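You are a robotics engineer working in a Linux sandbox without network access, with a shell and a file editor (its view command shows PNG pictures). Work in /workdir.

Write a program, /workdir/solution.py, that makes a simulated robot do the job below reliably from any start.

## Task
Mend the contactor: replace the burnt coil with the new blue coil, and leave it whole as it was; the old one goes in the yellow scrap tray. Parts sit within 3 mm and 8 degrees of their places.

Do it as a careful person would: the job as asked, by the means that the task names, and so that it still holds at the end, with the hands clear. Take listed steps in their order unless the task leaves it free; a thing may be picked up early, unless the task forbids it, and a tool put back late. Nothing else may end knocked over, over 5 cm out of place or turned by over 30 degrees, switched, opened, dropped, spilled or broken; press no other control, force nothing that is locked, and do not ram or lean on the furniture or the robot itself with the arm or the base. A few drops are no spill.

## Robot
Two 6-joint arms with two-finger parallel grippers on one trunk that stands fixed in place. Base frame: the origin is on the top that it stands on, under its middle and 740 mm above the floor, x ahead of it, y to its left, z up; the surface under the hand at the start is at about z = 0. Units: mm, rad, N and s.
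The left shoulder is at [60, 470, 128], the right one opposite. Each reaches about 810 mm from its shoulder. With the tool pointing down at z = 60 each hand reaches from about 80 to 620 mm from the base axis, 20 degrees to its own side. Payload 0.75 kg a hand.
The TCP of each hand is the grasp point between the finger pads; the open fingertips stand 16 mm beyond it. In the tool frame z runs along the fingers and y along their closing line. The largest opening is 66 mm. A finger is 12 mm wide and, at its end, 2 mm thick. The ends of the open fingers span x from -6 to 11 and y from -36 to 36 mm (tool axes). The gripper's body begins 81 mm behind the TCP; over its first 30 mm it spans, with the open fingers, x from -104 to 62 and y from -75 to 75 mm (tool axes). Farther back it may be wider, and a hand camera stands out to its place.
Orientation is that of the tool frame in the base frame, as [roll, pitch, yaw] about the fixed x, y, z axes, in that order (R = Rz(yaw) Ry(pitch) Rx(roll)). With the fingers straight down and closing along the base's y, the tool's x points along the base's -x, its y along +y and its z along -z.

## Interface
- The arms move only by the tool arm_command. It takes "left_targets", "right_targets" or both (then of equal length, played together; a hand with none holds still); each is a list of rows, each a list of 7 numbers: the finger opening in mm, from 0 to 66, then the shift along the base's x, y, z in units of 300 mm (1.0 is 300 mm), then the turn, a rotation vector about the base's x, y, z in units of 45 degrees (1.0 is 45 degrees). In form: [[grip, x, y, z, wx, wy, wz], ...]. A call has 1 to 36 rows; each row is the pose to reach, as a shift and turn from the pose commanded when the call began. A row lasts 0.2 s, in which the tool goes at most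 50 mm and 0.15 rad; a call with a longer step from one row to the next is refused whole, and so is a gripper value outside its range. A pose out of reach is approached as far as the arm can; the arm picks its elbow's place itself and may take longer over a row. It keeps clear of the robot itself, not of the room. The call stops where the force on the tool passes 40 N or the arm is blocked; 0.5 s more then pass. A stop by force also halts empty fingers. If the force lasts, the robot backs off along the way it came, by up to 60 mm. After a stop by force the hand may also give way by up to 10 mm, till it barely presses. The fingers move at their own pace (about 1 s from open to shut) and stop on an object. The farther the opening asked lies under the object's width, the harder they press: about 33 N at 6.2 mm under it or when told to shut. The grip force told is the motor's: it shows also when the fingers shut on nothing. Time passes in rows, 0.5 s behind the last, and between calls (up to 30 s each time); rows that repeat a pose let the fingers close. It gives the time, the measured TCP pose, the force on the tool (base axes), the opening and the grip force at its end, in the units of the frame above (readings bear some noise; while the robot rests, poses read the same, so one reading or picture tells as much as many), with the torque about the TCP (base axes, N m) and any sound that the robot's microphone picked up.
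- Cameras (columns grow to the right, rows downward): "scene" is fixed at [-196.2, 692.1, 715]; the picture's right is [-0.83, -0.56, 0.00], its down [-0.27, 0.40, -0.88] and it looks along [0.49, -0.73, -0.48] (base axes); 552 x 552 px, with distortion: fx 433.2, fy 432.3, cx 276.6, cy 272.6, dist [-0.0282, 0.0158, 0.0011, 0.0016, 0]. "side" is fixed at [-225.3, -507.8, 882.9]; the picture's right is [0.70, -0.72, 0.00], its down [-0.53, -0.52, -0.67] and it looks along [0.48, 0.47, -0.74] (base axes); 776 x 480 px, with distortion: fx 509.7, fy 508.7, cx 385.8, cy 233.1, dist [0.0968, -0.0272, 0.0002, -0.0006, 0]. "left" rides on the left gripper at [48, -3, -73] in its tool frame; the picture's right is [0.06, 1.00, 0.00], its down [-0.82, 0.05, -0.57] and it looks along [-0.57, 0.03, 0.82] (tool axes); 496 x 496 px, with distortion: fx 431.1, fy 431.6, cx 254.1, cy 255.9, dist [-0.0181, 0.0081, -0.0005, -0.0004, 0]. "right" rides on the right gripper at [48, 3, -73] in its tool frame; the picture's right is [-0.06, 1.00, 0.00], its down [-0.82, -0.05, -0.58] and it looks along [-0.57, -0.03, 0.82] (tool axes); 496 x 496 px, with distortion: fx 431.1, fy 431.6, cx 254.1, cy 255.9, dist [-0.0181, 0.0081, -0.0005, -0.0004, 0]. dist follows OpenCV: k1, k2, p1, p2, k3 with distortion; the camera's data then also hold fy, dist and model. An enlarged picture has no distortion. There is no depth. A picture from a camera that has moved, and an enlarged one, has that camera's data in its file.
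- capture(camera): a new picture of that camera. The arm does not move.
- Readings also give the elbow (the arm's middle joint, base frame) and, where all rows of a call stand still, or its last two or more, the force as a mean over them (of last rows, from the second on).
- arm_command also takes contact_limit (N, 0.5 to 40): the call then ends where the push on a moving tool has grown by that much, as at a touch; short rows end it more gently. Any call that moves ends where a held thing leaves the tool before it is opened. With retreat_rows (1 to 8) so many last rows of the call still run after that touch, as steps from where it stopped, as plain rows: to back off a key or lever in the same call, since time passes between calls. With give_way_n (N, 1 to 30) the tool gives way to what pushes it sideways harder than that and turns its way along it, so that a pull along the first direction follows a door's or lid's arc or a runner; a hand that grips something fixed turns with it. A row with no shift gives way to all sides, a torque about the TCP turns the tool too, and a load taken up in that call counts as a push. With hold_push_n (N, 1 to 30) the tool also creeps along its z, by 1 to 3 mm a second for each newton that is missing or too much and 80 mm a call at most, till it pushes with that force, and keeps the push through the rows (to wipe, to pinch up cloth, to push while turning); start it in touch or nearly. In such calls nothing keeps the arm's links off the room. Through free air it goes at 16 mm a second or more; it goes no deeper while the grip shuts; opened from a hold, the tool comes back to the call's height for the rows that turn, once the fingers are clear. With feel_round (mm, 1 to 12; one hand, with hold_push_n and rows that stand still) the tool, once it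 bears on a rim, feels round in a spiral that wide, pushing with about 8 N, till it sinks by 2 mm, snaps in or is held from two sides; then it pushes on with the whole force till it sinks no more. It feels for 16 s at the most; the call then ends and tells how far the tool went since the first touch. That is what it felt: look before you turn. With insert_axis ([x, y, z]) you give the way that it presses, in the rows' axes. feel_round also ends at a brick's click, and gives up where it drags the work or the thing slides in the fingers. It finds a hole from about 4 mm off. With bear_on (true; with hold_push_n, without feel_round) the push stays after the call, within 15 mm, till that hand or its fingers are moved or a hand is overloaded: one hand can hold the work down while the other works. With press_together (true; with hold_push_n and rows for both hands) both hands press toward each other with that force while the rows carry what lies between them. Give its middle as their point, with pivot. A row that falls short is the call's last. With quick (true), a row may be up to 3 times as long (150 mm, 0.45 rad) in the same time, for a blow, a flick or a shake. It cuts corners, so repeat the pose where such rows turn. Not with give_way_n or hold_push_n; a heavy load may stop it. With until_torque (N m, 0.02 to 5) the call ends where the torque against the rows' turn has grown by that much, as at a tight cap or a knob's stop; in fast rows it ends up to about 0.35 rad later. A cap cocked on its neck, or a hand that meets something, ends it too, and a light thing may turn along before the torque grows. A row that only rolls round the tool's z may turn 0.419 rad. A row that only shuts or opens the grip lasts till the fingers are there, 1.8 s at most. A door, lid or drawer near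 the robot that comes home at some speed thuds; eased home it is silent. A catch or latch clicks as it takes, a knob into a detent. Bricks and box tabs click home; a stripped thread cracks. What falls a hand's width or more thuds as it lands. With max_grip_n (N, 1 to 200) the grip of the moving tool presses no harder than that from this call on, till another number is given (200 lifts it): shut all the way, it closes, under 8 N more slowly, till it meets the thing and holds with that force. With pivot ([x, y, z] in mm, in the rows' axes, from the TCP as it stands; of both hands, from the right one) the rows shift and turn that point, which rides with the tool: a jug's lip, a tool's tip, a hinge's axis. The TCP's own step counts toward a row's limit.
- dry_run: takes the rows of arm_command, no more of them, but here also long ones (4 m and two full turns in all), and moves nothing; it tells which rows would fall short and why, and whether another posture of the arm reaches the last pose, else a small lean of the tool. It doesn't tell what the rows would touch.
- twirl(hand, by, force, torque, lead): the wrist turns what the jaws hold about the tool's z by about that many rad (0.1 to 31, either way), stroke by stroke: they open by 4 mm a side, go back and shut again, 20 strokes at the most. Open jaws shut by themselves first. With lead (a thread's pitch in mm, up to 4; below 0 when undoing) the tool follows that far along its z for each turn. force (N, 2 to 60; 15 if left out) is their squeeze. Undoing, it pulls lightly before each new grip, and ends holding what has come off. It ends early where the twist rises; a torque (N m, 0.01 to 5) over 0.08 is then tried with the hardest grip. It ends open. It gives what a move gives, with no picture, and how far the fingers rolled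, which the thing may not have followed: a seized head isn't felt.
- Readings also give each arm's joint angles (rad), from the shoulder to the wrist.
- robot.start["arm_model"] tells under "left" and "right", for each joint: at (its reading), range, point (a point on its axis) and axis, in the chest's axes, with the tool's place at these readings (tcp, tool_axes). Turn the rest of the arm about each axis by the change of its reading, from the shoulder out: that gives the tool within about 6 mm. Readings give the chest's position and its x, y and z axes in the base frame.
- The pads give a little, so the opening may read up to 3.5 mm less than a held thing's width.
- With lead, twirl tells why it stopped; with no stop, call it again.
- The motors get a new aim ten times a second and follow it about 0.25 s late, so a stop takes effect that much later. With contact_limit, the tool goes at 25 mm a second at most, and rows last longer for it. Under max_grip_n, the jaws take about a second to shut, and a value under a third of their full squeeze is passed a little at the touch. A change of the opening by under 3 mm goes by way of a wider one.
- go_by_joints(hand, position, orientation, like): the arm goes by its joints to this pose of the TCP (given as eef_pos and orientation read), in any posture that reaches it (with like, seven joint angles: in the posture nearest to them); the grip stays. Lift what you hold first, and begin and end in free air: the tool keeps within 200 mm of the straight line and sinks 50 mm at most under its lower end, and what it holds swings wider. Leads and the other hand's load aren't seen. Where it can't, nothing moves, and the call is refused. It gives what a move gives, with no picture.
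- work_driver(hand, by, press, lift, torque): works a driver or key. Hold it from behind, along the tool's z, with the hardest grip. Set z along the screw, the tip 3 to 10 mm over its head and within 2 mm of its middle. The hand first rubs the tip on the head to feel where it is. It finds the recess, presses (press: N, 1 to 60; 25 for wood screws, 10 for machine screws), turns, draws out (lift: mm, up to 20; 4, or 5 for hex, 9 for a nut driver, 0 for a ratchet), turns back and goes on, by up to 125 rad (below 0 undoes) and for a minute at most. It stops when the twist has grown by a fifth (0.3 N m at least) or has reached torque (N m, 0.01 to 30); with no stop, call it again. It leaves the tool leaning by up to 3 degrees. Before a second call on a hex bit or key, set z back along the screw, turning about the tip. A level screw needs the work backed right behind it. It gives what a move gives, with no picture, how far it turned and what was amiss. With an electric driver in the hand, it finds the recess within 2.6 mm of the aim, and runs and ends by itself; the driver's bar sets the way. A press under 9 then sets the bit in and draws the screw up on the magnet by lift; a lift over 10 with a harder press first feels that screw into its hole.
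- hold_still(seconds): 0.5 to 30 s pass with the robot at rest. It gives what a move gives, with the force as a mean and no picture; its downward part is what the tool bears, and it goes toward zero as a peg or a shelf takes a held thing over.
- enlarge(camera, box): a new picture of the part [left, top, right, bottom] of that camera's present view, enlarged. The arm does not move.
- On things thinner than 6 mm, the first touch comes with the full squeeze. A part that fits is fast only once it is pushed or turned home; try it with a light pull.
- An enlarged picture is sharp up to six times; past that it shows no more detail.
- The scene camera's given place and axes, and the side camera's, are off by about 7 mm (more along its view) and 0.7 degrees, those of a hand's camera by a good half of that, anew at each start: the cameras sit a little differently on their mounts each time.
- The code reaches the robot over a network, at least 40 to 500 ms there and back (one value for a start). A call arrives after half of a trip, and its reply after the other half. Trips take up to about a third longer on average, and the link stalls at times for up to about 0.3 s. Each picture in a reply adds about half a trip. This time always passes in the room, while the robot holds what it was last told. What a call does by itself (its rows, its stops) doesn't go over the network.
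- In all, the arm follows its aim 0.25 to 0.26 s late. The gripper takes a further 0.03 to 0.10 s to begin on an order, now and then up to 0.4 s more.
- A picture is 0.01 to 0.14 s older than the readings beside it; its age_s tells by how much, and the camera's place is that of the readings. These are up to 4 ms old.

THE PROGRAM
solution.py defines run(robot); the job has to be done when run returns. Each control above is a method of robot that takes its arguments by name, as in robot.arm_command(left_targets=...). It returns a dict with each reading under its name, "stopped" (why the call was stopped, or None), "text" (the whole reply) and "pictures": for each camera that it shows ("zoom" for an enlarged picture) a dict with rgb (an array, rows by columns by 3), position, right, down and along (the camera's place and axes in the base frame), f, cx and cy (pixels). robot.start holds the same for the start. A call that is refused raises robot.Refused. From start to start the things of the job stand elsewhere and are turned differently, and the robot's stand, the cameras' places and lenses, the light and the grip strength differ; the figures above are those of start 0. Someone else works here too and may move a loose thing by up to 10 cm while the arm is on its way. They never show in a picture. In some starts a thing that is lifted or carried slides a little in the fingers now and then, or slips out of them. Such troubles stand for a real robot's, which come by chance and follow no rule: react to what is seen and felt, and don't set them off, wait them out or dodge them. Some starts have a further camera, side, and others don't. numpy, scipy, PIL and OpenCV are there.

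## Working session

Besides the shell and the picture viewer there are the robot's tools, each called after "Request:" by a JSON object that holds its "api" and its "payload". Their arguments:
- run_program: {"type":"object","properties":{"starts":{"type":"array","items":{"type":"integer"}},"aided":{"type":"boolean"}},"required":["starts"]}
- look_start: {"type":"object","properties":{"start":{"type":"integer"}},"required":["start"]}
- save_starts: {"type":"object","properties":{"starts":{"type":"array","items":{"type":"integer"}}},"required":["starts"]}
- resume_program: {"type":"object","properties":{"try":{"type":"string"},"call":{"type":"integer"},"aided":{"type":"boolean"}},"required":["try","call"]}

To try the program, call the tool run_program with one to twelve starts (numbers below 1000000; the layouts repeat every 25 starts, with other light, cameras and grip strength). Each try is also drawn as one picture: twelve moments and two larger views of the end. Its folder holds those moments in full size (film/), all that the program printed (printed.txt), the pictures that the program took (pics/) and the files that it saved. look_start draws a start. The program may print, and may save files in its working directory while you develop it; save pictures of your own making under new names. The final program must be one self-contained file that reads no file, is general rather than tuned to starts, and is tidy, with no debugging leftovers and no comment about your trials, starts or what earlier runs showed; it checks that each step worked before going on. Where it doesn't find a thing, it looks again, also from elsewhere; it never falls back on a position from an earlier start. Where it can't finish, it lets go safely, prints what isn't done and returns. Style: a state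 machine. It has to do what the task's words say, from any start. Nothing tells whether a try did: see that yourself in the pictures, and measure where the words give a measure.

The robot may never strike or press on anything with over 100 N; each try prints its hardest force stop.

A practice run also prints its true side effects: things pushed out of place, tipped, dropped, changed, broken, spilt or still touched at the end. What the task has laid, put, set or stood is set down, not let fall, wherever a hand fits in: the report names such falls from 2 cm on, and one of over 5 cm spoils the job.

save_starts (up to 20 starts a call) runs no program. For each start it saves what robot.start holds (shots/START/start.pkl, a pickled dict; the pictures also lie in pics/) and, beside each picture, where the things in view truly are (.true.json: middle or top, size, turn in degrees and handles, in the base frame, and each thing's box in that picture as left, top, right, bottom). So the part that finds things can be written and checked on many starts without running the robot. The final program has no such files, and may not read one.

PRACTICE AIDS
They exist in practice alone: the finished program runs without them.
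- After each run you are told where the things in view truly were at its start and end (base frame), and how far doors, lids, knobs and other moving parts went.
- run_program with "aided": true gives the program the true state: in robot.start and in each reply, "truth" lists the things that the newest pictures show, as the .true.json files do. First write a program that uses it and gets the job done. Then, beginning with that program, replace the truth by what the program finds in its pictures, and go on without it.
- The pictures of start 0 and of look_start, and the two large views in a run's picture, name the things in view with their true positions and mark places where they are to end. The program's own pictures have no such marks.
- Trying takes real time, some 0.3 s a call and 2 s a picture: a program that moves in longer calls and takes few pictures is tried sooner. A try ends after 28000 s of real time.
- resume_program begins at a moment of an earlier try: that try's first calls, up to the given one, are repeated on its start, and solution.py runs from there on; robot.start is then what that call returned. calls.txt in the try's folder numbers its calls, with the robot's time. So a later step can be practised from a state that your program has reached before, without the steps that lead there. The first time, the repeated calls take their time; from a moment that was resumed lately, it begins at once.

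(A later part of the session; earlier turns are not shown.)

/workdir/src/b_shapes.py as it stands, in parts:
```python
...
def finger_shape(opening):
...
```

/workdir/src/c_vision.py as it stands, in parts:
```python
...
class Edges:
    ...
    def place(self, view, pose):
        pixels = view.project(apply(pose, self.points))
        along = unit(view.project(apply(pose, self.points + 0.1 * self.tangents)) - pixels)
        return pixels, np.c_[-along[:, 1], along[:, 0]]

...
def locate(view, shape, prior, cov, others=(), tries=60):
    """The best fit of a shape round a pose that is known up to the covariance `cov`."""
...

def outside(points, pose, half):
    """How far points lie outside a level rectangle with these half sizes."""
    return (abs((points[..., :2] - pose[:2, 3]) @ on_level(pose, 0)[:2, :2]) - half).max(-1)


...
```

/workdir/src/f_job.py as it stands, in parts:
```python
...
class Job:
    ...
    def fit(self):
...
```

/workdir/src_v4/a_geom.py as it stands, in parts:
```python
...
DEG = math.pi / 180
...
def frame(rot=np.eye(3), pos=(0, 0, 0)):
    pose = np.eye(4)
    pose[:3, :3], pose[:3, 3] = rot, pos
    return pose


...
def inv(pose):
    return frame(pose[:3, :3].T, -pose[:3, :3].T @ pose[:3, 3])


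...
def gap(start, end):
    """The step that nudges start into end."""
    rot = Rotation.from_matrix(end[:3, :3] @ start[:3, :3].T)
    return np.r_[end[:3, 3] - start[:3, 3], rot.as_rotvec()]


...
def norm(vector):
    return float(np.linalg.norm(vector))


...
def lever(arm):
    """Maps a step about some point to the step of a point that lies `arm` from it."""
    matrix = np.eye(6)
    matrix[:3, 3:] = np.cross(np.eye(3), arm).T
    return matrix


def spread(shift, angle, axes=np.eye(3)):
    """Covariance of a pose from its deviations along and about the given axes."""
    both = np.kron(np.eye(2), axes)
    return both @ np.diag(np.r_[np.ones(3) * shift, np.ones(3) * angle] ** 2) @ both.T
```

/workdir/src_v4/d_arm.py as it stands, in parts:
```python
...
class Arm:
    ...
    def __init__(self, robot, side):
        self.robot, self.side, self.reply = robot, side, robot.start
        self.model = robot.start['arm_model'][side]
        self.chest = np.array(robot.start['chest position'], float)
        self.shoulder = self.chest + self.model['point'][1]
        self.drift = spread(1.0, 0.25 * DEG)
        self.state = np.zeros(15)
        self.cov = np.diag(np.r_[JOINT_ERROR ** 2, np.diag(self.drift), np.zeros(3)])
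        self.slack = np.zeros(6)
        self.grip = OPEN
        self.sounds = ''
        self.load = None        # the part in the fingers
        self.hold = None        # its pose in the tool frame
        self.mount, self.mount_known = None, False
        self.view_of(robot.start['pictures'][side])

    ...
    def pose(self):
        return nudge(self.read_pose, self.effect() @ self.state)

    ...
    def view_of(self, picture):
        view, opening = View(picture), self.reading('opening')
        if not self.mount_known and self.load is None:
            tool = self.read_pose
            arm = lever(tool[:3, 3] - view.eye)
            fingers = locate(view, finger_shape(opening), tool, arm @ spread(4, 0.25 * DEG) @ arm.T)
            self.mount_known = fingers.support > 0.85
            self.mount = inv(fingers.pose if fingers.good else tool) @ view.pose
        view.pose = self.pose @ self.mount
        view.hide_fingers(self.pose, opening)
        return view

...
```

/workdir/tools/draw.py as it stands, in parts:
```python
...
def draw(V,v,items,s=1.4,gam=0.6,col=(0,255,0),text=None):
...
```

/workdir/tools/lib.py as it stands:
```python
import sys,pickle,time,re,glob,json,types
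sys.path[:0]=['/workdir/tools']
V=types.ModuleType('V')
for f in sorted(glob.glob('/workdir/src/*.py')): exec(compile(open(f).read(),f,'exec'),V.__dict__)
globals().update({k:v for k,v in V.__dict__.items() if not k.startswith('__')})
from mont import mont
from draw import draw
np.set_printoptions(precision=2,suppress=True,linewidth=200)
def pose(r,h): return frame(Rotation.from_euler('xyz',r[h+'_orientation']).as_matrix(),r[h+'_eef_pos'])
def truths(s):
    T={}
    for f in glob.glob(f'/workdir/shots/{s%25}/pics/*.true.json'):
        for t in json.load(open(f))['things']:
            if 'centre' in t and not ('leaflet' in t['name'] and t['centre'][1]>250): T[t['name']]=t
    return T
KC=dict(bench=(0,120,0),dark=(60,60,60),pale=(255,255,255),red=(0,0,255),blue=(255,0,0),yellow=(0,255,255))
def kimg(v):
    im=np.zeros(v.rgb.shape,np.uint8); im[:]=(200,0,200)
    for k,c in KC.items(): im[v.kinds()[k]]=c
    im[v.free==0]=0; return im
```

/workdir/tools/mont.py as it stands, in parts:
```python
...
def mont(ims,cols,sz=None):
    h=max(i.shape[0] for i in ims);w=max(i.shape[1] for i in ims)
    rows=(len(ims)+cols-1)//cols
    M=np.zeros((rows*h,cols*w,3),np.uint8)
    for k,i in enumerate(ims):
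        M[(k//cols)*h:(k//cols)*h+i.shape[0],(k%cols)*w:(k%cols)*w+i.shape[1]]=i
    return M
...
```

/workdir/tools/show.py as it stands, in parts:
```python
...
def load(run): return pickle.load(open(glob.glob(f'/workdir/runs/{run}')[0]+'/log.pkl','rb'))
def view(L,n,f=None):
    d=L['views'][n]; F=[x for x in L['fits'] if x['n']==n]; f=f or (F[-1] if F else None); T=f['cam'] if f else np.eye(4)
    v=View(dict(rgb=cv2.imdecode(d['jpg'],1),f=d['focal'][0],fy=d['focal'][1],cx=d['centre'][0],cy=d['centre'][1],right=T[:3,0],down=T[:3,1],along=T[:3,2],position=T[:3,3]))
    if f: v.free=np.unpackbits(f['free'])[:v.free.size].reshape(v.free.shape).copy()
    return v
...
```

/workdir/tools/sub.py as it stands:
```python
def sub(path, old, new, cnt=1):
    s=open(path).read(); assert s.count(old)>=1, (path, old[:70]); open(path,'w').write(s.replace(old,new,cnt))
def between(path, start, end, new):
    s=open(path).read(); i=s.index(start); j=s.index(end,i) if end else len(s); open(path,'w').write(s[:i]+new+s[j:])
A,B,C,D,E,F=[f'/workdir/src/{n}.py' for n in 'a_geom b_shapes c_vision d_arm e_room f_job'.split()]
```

```bash
cd /workdir && grep -n "fingers [01]" runs/032_start95/trace.txt | head; awk '$1>=44 && $1<=72' runs/032_start95/trace.txt | cut -c1-140; cat > tools/t25.py <<'E'
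from show import *
rows=[]
for d in sorted(glob.glob('/workdir/runs/0[23]*')):
    run=d.split('/')[-1]
    try: L=load(run)
    except Exception: continue
    for f in [x for x in L['fits'] if x['name']=='fingers']:
        rows.append((run,f['n'],f['sup'],f['count'],(inv(f['prior'])@f['pose'])[:3,3]))
seen=set()
R=[r for r in rows if (r[0][4:],r[1]) not in seen and not seen.add((r[0][4:],r[1]))]
a=np.array([r[4] for r in R]); print(len(R),a.mean(0),a.std(0))
for r in sorted(R,key=lambda r:-abs(r[4][2]))[:10]+[r for r in R if r[2]<0.86]: print(r)
E
cd tools; python t25.py
```

```text
1:   0.0    v0 fingers 1.00/191 (302.2 471.0 313.8 y179.7 t179.1) d 5.1 0.4 m4
2:   0.0    v1 fingers 0.77/162 (368.5 -431.4 323.4 y-179.8 t179.2) d 2.2 0.3 m2
11:   5.9    v2 fingers 0.77/162 (204.7 -142.3 250.5 y-119.9 t179.7) d 2.5 0.2 m1
15:  10.1    v3 fingers 0.77/158 (241.5 -226.0 173.9 y-91.0 t178.5) d 5.7 0.2 m3
18:  15.1    v4 fingers 0.72/173 (209.2 -115.9 218.7 y176.2 t179.6) d 3.2 0.3 m2
21:  18.6    v5 fingers 0.76/161 (314.5 -251.6 208.9 y146.0 t179.1) d 2.6 0.3 m2
27:  24.4    v6 fingers 0.77/162 (122.7 -280.6 210.9 y176.0 t179.4) d 2.2 0.3 m2
33:  28.6    v7 fingers 0.77/162 (6.7 -218.1 211.7 y-153.8 t178.9) d 2.3 0.3 m2
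39:  34.5    v8 fingers 0.71/173 (105.6 -49.4 206.6 y-123.4 t179.4) d 3.2 0.3 m2
44:  37.4    v9 fingers 0.77/158 (242.6 -138.5 152.8 y-91.1 t178.0) d 5.8 0.2 m3
  44.1  r #25 cmd n1 g66 (245.1 -120.4 128.4 y-89.9 t0.4) o66.1 F [0.7 0.9 0.8]   
  44.1    v11 fingers 0.71/173 (244.0 -111.2 115.9 y-90.8 t178.9) d 2.9 0.2 m1
  44.1    v11 cover 0.91/272 (245.5 -122.3 80.4 y-90.2 t0.2) d 4.4 0.2 m15
  47.6  r #27 cmd n6 g66 (245.6 -118.0 101.2 y-90.4 t0.2) o66.1 F [0.  0.4 1.5] cont=20  
  48.5  r #28 cmd n1 g66 (247.3 -121.4 98.2 y-90.2 t0.3) o66.1 F [2.3 3.6 0.3]   
  49.3  r #29 cmd n1 g66 (247.0 -121.3 98.3 y-90.3 t0.4) o66.1 F [ 2.1  3.2 -0.4]   
  49.3    v12 fingers 0.86/161 (244.5 -111.2 90.7 y-91.3 t179.2) d 2.4 0.2 m1
  49.3    v12 cover 0.84/266 (246.8 -123.3 75.8 y-90.1 t0.2) d 3.6 0.2 m9
  52.3  r #31 cmd n2 g0 (249.6 -122.6 99.8 y-90.4 t0.1) o51.0 F [4.1 4.4 0.4]   
  52.3 == LIFT arc cover
  53.7  r #32 cmd n4 g0 (246.6 -122.7 112.8 y-90.6 t0.5) o51.0 F [ 0.2  0.6 -4.4]   heard: pop
  53.7       TRUE grey arc cover [247.0, -120.0, 103.0] -90.0 1
  53.7    v13 cover 0.84/241 (244.2 -123.9 89.9 y-90.4 t0.4) d 2.6 0.3 m11
  53.7 == PARK arc cover
  55.7  r #34 cmd n1 g0 (246.9 -122.0 125.1 y-90.5 t0.4) o51.0 F [ 0.4  2.  -4.6]   
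  57.7  r #35 cmd n7 g0 (358.5 -122.2 107.5 y-90.5 t0.5) o51.0 F [-3.4 -3.3 -1.3]   
  59.2  r #36 cmd n5 g0 (364.3 -113.8 59.1 y-90.5 t0.1) o51.0 F [0.2 0.5 1. ]   
  59.2       TRUE grey arc cover [365.0, -111.0, 48.0] -90.0 0
  59.2    v14 cover 0.90/241 (362.0 -115.0 36.2 y-90.2 t0.2) d 0.1 0.2 m0
  59.2    v14 housing 0.97/10 (249.5 -125.8 -0.1 y-90.3 t0.0) d 0.3 0.0 m0
  61.6  r #38 cmd n6 g0 (361.8 -117.1 31.2 y-90.3 t0.2) o51.0 F [0.  1.9 1.6] cont=16  
  63.8  r #39 cmd n8 g0 (361.1 -117.5 28.2 y-90.3 t0.1) o50.9 F [-0.4  0.3 -1. ] hold=3  
  63.8       TRUE grey arc cover [361.0, -116.0, 18.0] -90.0 0
  63.8    v15 cover 0.82/241 (358.7 -118.8 5.4 y-90.1 t0.4) d 0.1 0.2 m0
  67.0  r #41 cmd n8 g0 (361.1 -117.5 28.1 y-90.1 t0.1) o50.9 F [-0.5  0.   2.4] hold=3  
  67.0    v16 cover 0.83/241 (358.8 -118.7 5.3 y-89.9 t0.3) d 0.0 0.0 m0
  70.4  r #43 cmd n7 g0 (361.9 -117.9 102.6 y-90.3 t0.5) o50.9 F [ 0.5  1.3 -3.6]   
122 [-0.68  0.45  0.47] [3.56 2.62 3.29]
('031_start83', 0, 0.9928571428571429, 140, array([ 0.38, -2.18, -9.34]))
('032_start96', 2, 1.0, 204, array([-4.3 , -2.92,  9.3 ]))
('028_start76', 1, 0.9385474860335196, 179, array([-0.19,  5.7 ,  7.24]))
('027_start70', 1, 1.0, 133, array([ 0.63,  6.  , -7.15]))
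('028_start78', 0, 0.9461077155259551, 189, array([-4.41, -3.65,  6.3 ]))
('023_start52', 9, 0.9475996365650095, 139, array([ 8.21,  0.32, -6.11]))
('023_start51', 1, 0.9786096256684492, 187, array([-1.7 ,  0.61,  6.04]))
('028_start81', 0, 1.0, 189, array([-2.47, -2.  ,  6.02]))
('031_start85', 1, 1.0, 181, array([-0.21,  2.3 ,  5.85]))
('027_start71', 1, 0.9890836424504718, 192, array([-2.8 , -0.58,  5.79]))
('023_start47', 0, 0.8505974069160501, 193, array([-2.23,  1.02,  5.06]))
('023_start52', 0, 0.4862359230276905, 158, array([ 5.69,  3.62, -1.57]))
('024_start53', 0, 0.7413793103448276, 174, array([-5.43,  1.65,  0.93]))
('024_start53', 59, 0.6218485356796355, 168, array([-11.76,   0.23,  -0.04]))
('024_start53', 60, 0.5449828730513718, 151, array([-2.93,  4.11, -4.23]))
('024_start53', 61, 0.5335369167490775, 161, array([-4.49,  3.91, -1.56]))
('024_start53', 62, 0.5267673696323139, 164, array([-4.47,  3.28, -0.5 ]))
('026_start61', 0, 0.6719271817250166, 167, array([10.  ,  0.91,  3.87]))
('026_start61', 60, 0.4884950437663514, 162, array([ 6.64, -1.72, -0.84]))
('032_start95', 1, 0.7701251359633458, 162, array([-1.86,  0.76, -0.87]))
('032_start95', 2, 0.7672445937807177, 162, array([-2.3 ,  0.44, -0.78]))
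('032_start95', 3, 0.7732129955216299, 158, array([-0.93,  5.44,  1.52]))
('032_start95', 4, 0.7228639062084904, 173, array([-1.4 ,  0.52,  2.82]))
('032_start95', 5, 0.7570271971433059, 161, array([-2.15,  1.19, -0.82]))
('032_start95', 6, 0.7654320987654321, 162, array([-1.88,  1.02, -0.68]))
('032_start95', 7, 0.7679751362697578, 162, array([-2.06,  0.67, -0.86]))
('032_start95', 8, 0.7078624012842344, 173, array([-1.69,  0.38,  2.74]))
('032_start95', 9, 0.771361618479596, 158, array([-0.94,  5.51,  1.56]))
('032_start95', 10, 0.7670165668299169, 162, array([-1.72,  0.07, -0.77]))
('032_start95', 11, 0.7072719824796467, 173, array([-1.05,  0.71,  2.57]))
('032_start96', 1, 0.7670934465579214, 173, array([-0.61, -5.31, -0.27]))
```

```bash
cd /workdir/tools && cat > t26.py <<'E'
from show import *
ims=[]
for run,n in (('032_start95',1),('032_start95',12),('023_start52',0),('024_start53',0),('026_start61',0),('032_start96',1),('023_start47',0),('031_start83',0)):
    L=load(run); f=[x for x in L['fits'] if x['n']==n and x['name']=='fingers'][0]; v=view(L,n,f)
    v.rgb=np.uint8(255*(v.rgb/255.)**0.6)
    ims.append(draw(V,v,[(finger_shape(66),f['pose'])],0.75,0.75,text=f"{run[-2:]} v{n} {f['sup']:.2f}"))
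cv2.imwrite('/workdir/view/a.png',mont(ims,4))
E
python t26.py
```

```text
(no output)
```

View /workdir/view/a.png

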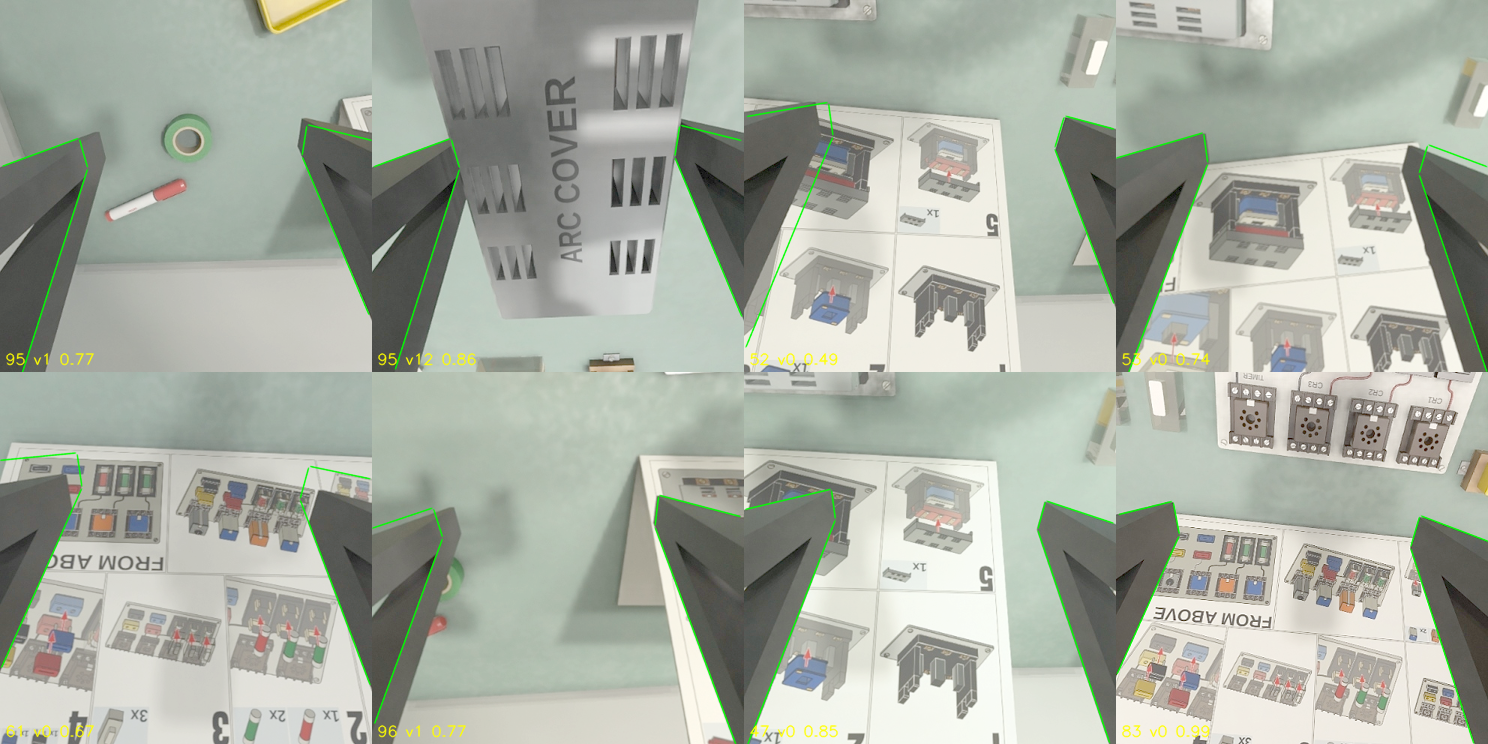

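```bash
cd /workdir && cat > /tmp/e5.py <<'E'
import sys; sys.path.insert(0,'/workdir/tools')
from sub import *
sub(D,"        self.mount, self.mount_known = None, False\n","        self.mount, self.mount_support = None, -1.0     # the camera in the tool frame, and how sure that is\n")
between(D,"        if not self.mount_known and","        view.pose = self.pose @ self.mount\n        view.hide","""        if self.mount_support < 0.93 and self.load is None:
            fingers = find_fingers(view, self.read_pose, opening)
            if fingers.support > self.mount_support:
                self.mount, self.mount_support = inv(fingers.pose) @ view.pose, fingers.support
""")
sub(C,"def outside(points, pose, half):",'''def find_fingers(view, tool, opening):
    """Fits the fingers in their own camera's view; the camera sits some millimetres off its given place."""
    arm = lever(tool[:3, 3] - view.eye)
    doubt = arm @ spread([4.5, 4.5, 2], 0.25 * DEG, view.pose[:3, :3]) @ arm.T
    fits = [locate(view, finger_shape(opening), frame(pos=depth * view.pose[:3, 2]) @ tool, doubt)
            for depth in range(-16, 17, 4)]
    return max(fits, key=lambda fit: fit.support * min(fit.count, 100))


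def outside(points, pose, half):''')
E
python /tmp/e5.py; cd tools; cat > t27.py <<'E'
from show import *
import multiprocessing as mp
def one(run):
    L=load(run); out=[]; rng=np.random.default_rng(1)
    for n in (0,1):
        f=[x for x in L['fits'] if x['n']==n and x['name']=='fingers'][0]; v=view(L,n,f); v.free[3:-3,3:-3]=1
        t0=time.process_time(); g=find_fingers(v,f['prior'],66.0); dt=time.process_time()-t0; bad=0; worst=0
        for k in range(4):
            h=find_fingers(v,frame(pos=rng.normal(size=3)*5)@frame(f['prior'][:3,:3],g.pose[:3,3]),66.0); e=norm(gap(h.pose,g.pose)[:3]); bad+=e>1; worst=max(worst,e)
        out.append((run,n,f['sup'],g.support,g.count,(inv(f['prior'])@g.pose)[:3,3],norm(gap(f['pose'],g.pose)[:3]),bad,worst,dt))
    return out
if __name__=='__main__':
    runs={d.split('start')[1]:d.split('/')[-1] for d in sorted(glob.glob('/workdir/runs/0[23]*')) if glob.glob(d+'/log.pkl')}
    with mp.get_context('spawn').Pool(2) as p: R=sum(p.map(one,list(runs.values())),[])
    print(len(R),'cpu',np.mean([r[9] for r in R]),'bad',sum(r[7] for r in R),'of',4*len(R),'std',np.array([r[5] for r in R]).std(0))
    for r in R:
        if r[3]<0.93 or r[6]>0.4 or r[7]: print(r[0],r[1],f'{r[2]:.2f}->{r[3]:.2f}/{r[4]}',r[5],f'moved {r[6]:.1f} bad {r[7]} {r[8]:.1f}')
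E
OMP_NUM_THREADS=1 timeout 570 python t27.py
```

```text
multiprocessing/resource_tracker.py:479: UserWarning: resource_tracker: There appear to be 6 leaked semaphore objects to clean up at shutdown: {'/mp-k1jrqgbm', '/mp-ziheumox', '/mp-r8jc661v', '/mp-ptxwiyuf', '/mp-wn8ugxas', '/mp-rwijn8cy'}
  warnings.warn(
```

```bash
cd /workdir; ls; wc -l src/*.py; cat build.sh; ls tools dev
```

```text
__pycache__
build.sh
dev
pics
runs
shots
solution.py
src
src_v1
src_v2
src_v3
src_v4
start0
tools
view
  104 src/a_geom.py
  209 src/b_shapes.py
  394 src/c_vision.py
  247 src/d_arm.py
  180 src/e_room.py
  761 src/f_job.py
 1895 total
#!/bin/bash
cd /workdir; cat src/*.py > solution.py
[ "$1" = final ] || cat dev/trace.py >> solution.py
[ -f "dev/$1.py" ] && cat "dev/$1.py" >> solution.py
python -m py_compile solution.py && wc -l solution.py
dev:
P.pkl
V.py
base.py
dragtest.py
drop.py
e1.py
e2.py
e3.py
e4.py
kin.pkl
par.py
trace.py
v0.py
vis.py

tools:
ba.py
crop.py
draw.py
fing.py
fric.py
hold.py
ins.py
kin.py
kin2.py
lib.py
m2.py
map.py
mc.py
mont.py
pics.py
plan.py
rec.py
rep.py
show.py
snap.py
snap1.py
sub.py
summ.py
t1.py
t10.py
t11.py
t12.py
t13.py
t14.py
t15.py
t16.py
t17.py
t18.py
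t19.py
t2.py
t20.py
t21.py
t22.py
t23.py
t24.py
t25.py
t26.py
t27.py
t3.py
t4.py
t5.py
t6.py
t7.py
t8.py
t9.py
tags.py
```

```bash
cd /workdir; cat src/a_geom.py src/b_shapes.py
```

```text
import contextlib
import functools
import itertools
import math
from enum import Enum, auto

import cv2
import numpy as np
from scipy.spatial.transform import Rotation

DEG = math.pi / 180
UP = np.array([0.0, 0.0, 1.0])


# ---------------------------------------------------------------- geometry (mm, rad)

def frame(rot=np.eye(3), pos=(0, 0, 0)):
    pose = np.eye(4)
    pose[:3, :3], pose[:3, 3] = rot, pos
    return pose


def turn(vector):
    return Rotation.from_rotvec(vector).as_matrix()


def level(x=0.0, y=0.0, z=0.0, yaw=0.0):
    return frame(turn([0, 0, yaw]), (x, y, z))


def inv(pose):
    return frame(pose[:3, :3].T, -pose[:3, :3].T @ pose[:3, 3])


def apply(pose, points):
    return np.asarray(points, float) @ pose[:3, :3].T + pose[:3, 3]


def nudge(pose, step):
    """The pose shifted by step[:3] and turned about its own origin by step[3:]."""
    step = np.asarray(step, float)
    return frame(turn(step[3:]) @ pose[:3, :3], pose[:3, 3] + step[:3])


def gap(start, end):
    """The step that nudges start into end."""
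    rot = Rotation.from_matrix(end[:3, :3] @ start[:3, :3].T)
    return np.r_[end[:3, 3] - start[:3, 3], rot.as_rotvec()]


def miss(pose, target):
    """How far apart two poses are, as felt some 40 mm from their origin."""
    step = gap(pose, target)
    return max(norm(step[:3]), 40 * norm(step[3:]))


def raised(pose, height):
    return nudge(pose, [0, 0, height, 0, 0, 0])


def backed(tool, length):
    return tool @ frame(pos=(0, 0, -length))


def yaw_of(pose):
    return math.atan2(pose[1, 0], pose[0, 0])


def on_level(pose, height):
    return level(*pose[:2, 3], height, yaw_of(pose))


def tilt_of(pose):
    return math.acos(np.clip(pose[2, 2], -1, 1))


def wrap(angle, period=2 * math.pi):
    return (angle + period / 2) % period - period / 2


def norm(vector):
    return float(np.linalg.norm(vector))


def unit(vectors):
    return vectors / (np.linalg.norm(vectors, axis=-1, keepdims=True) + 1e-12)


def box_corners(size):
    return np.array(list(itertools.product((-0.5, 0.5), (-0.5, 0.5), (0, 1)))) * size


def lever(arm):
    """Maps a step about some point to the step of a point that lies `arm` from it."""
    matrix = np.eye(6)
    matrix[:3, 3:] = np.cross(np.eye(3), arm).T
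    return matrix


def spread(shift, angle, axes=np.eye(3)):
    """Covariance of a pose from its deviations along and about the given axes."""
    both = np.kron(np.eye(2), axes)
    return both @ np.diag(np.r_[np.ones(3) * shift, np.ones(3) * angle] ** 2) @ both.T


# ---------------------------------------------------------------- shapes of the things

# Log brightness, log(red / green) and log(blue / green) of each material.
MATERIALS = {
    'bench': (4.8, -0.16, -0.12), 'steel': (4.9, 0.0, 0.0), 'black': (3.7, 0.0, 0.0),
    'core': (4.4, 0.0, 0.0), 'brass': (4.8, 0.3, -0.7), 'red': (4.3, 0.9, 0.0),
    'white': (5.3, 0.0, -0.08), 'grey': (4.8, 0.0, 0.0), 'blue': (4.5, -0.55, 0.6),
    'burnt': (3.6, 0.05, 0.0), 'brown': (4.1, 0.3, -0.22), 'yellow': (4.8, 0.2, -1.3),
    'shade': (3.6, 0.0, 0.0), 'any': (np.nan, np.nan, np.nan),
}
SIDE_SHADING = 0.35
FINGERTIP = 16.0


class Shape:
    """A rigid thing: boxes that hide what is behind them, and points along its edges."""

    def __init__(self):
        self.boxes = np.zeros((0, 6))
        self.colours = np.zeros((0, 3))
        self.discs = np.zeros(0, bool)
        self.points = np.zeros((0, 3))
        self.tangents = np.zeros((0, 3))
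        self.level_only = self.steep_only = slice(0)    # points that make good edges in some attitudes only

    def _edge(self, points, tangents):
        self.points = np.vstack([self.points, points])
        self.tangents = np.vstack([self.tangents, np.broadcast_to(tangents, points.shape)])

    def _solid(self, material, x, y, half_x, half_y, low, high, disc=False):
        self.boxes = np.vstack([self.boxes, [x - half_x, y - half_y, low, x + half_x, y + half_y, high]])
        self.colours = np.vstack([self.colours, MATERIALS[material]])
        self.discs = np.r_[self.discs, disc]

    def line(self, start, end, trim=1.0, pitch=2.5):
        start, end = np.array(start, float), np.array(end, float)
        length = norm(end - start)
        count = max(0, round((length - 2 * trim) / pitch))
        along = trim + (np.arange(count) + 0.5) / count * (length - 2 * trim)
        self._edge(start + along[:, None] * unit(end - start), unit(end - start))

    def box(self, material, x, y, half_x, half_y, low, high, edges='top', trim=1.0, pitch=2.5):
        self._solid(material, x, y, half_x, half_y, low, high)
        corners = [(x + i * half_x, y + j * half_y) for i, j in ((1, 1), (-1, 1), (-1, -1), (1, -1))]
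        for here, there in zip(corners, corners[1:] + corners[:1]):
            if 'top' in edges:
                self.line((*here, high), (*there, high), trim, pitch)
            if 'foot' in edges:
                self.line((*here, low), (*there, low), trim, pitch)
            if 'upright' in edges:
                self.line((*here, low), (*here, high), 1.0, pitch)

    def disc(self, material, x, y, radius, low, high):
        self._solid(material, x, y, radius, radius, low, high, True)
        angle = np.arange(10) * math.pi / 5
        cos, sin, zero = np.cos(angle), np.sin(angle), np.zeros(10)
        self._edge(np.c_[x + radius * cos, y + radius * sin, zero + high], np.c_[-sin, cos, zero])

    def joined(self, other, height):
        both = Shape()
        both.boxes = np.vstack([self.boxes, other.boxes + [0, 0, height] * 2])
        both.colours = np.vstack([self.colours, other.colours])
        both.discs = np.r_[self.discs, other.discs]
        both.points = np.vstack([self.points, other.points + [0, 0, height]])
        both.tangents = np.vstack([self.tangents, other.tangents])
        return both

    def marked(self, pose):
        """The mask of the points that show as edges at this pose."""
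        mask = np.ones(len(self.points), bool)
        mask[self.steep_only if abs(pose[2, 2]) > 0.7 else self.level_only] = False
        return mask

    def distance(self, pose, points):
        """How far the nearest of the points is from the shape; below 0 inside it."""
        local = apply(inv(pose), points)[:, None]
        return np.maximum(self.boxes[:, :3] - local, local - self.boxes[:, 3:]).max(2).min()

    def cast(self, pose, origin, rays):
        """How far along each ray the shape is met, and its colour there."""
        boxes = np.float32(self.boxes - np.tile(apply(inv(pose), origin), 2)).T[:, :, None]
        rays = np.ascontiguousarray((rays @ pose[:3, :3]).T, np.float32)[:, None]
        rays[abs(rays) < 1e-9] = 1e-9
        one, two = boxes[:3] / rays, boxes[3:] / rays
        entries = np.minimum(one, two)
        near, far = entries.max(0), np.maximum(one, two).min(0)
        met = (near <= far) & (near > 0)
        discs = boxes[:, self.discs]
        off = near[self.discs] * rays[:2] - (discs[:2] + discs[3:5]) / 2
        met[self.discs] &= np.hypot(*off) < (discs[3] - discs[0]) / 2
        near = np.where(met, near, np.inf)
        first, each = near.argmin(0), np.arange(near.shape[1])
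        colours = self.colours[first]
        colours[:, 0] -= SIDE_SHADING * (1 - abs(pose[2, entries[:, first, each].argmax(0)]))
        return near[first, each], colours


# Each shape has its origin in the middle of its foot, x along its length and z up.

def housing_shape():
    shape = Shape()
    shape.box('steel', 0, 0, 74.9, 49.8, 0, 3.7, 'top', 5, 4)
    shape.box('black', 0, 0, 51.6, 37.6, 3.7, 20, 'top foot', 3, 4)
    for x, half in ((-34.2, 5.2), (0, 8.3), (34.2, 5.2)):
        shape.box('black', x, 0, half, 8.8, 20, 54.8, '')
        shape.box('core', x, 0, half, 8.8, 54.8, 55)
    for end in (-1, 1):
        shape.box('black', end * 47.25, 0, 4.55, 26.7, 20, 69.2, 'upright', pitch=4)
        for side in (-1, 1):
            shape.line((end * 47.25 + side * 4.55, -6.8, 69.2), (end * 47.25 + side * 4.55, 6.8, 69.2))
            shape.box('black', end * 47.25, side * 16.75, 4.55, 9.95, 69.2, 85.2, 'upright top')
            shape.disc('any', end * 67, side * 41, 4.3, 3.7, 4.9)
        for x in (-30, 0, 30):
            shape.box('brass', x, end * 32.7, 7, 4.8, 20, 20.8, pitch=2)
    return shape


def cover_shape():
    shape = Shape()
    shape.box('grey', 0, 0, 55.8, 26.7, 8.2, 24, 'top foot upright', 3)
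    for side in (-1, 1):
        shape.box('grey', side * 54.4, 0, 1.4, 26.7, 0, 8.2, 'foot upright')
    shape.level_only = slice(len(shape.points), None)
    for x, y, side in itertools.product((-27, 0, 27), (13.1, 18.1, 23.1), (-1, 1)):
        shape.box('shade', x, side * y, 7.2, 1.4, 8.18, 24.02, 'top foot', 0.5, 3)
    return shape


def armature_shape():
    shape = Shape()
    shape.box('red', 0, 0, 41.2, 16.1, 9.7, 22.2, 'top foot', 3)
    shape.box('black', 0, 0, 40.4, 9.2, 0.2, 9.7, '')
    shape.box('core', 0, 0, 40.4, 9.2, 0, 0.2, 'foot')
    for end in (-1, 1):
        shape.box('red', end * 45.85, 0, 4.65, 6.1, 9.7, 17, 'top foot')
    for x in (-27, 0, 27):
        shape.box('brass', x, 0, 4.8, 14.9, 22.2, 23.6)
        for side in (-1, 1):
            shape.disc('steel', x, side * 11, 2.9, 23.6, 24)
    return shape


def retainer_shape():
    shape = Shape()
    shape.box('white', 0, 0, 25.9, 17.9, 0, 9, 'top foot', 4, 2)
    shape.box('any', 0, 0, 8.7, 9.7, -0.02, 9.02, 'top foot', pitch=2)
    for end in (-1, 1):
        shape.disc('any', end * 18, 0, 2.8, 8.9, 9.02)
    return shape


def coil_shape(bobbin, winding, pads=None):
    shape = Shape()
    shape.box(bobbin, 0, 0, 24.9, 22, 23.5, 26, 'top', 4, 2)
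    shape.box(bobbin, 0, 0, 24.9, 22, 0, 2.5, 'foot', 4, 2)
    shape.box('any', 0, 0, 8.6, 9.5, -0.02, 26.02, 'top foot', pitch=2)
    for end in (-1, 1) if pads else ():
        shape.box(pads, end * 18, -end * 17.5, 4.4, 2.9, 26, 26.2, trim=0.7, pitch=1.5)
    shape.steep_only = slice(len(shape.points), None)
    shape.box(winding, 0, 0, 23.5, 20.5, 2.5, 23.5, 'top foot upright', 4, 2)
    return shape


def bench_shape():
    shape = Shape()
    shape.box('bench', 0, 0, 2000, 2000, -500, -2, '')
    return shape


def tray_shape():
    shape = Shape()
    shape.box('yellow', 0, 0, 64.8, 54.8, 0, 4, 'foot', 12, 2)
    for side in (-1, 1):
        shape.box('yellow', side * 63.3, 0, 1.5, 54.8, 4, 30, '')
        shape.box('yellow', 0, side * 53.3, 64.8, 1.5, 4, 30, '')
        shape.line((side * 64.8, -55, 30), (side * 64.8, 55, 30), 12, 1.5)
        shape.line((-65, side * 54.8, 30), (65, side * 54.8, 30), 12, 1.5)
    return shape


@functools.cache
def gripper_shape(opening):
    """The room that fingers, body and camera take up, in the tool frame."""
    shape = Shape()
    for side, back in itertools.product((-1, 1), range(0, 96, 6)):
        thick, end = 2 + 0.45 * (back + 3), FINGERTIP - back
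        shape.box('black', 4 - 0.09 * back, side * (opening + thick) / 2, 5.5 + 0.275 * back, thick / 2,
                  end - 6, end, trim=0, pitch=max(2, back / 4))
    for x, half_x, half_y, end in ((0, 30, 75, -81), (-21, 83, 25, -81), (52, 15, 20, -55)):
        shape.box('black', x, 0, half_x, half_y, -130, end, trim=0, pitch=10)
    return shape


def finger_outlines(opening):
    """For each finger, in the tool frame: the edge that the hand's camera sees, from outer to inner."""
    outline = np.array([(15, 15.5, -15), (9.3, 0.1, 16), (-0.9, 0, 15.8), (-25, 6.7, -50)])
    return [(outline + [0, opening / 2, 0]) * [1, side, 1] for side in (-1, 1)]


def finger_shape(opening):
    shape = Shape()
    one, other = finger_outlines(opening)
    for outline in (one[::-1], other):
        for start, end in zip(outline, outline[1:]):
            shape.line(start, end, 0.6, 1)
    return shape
```

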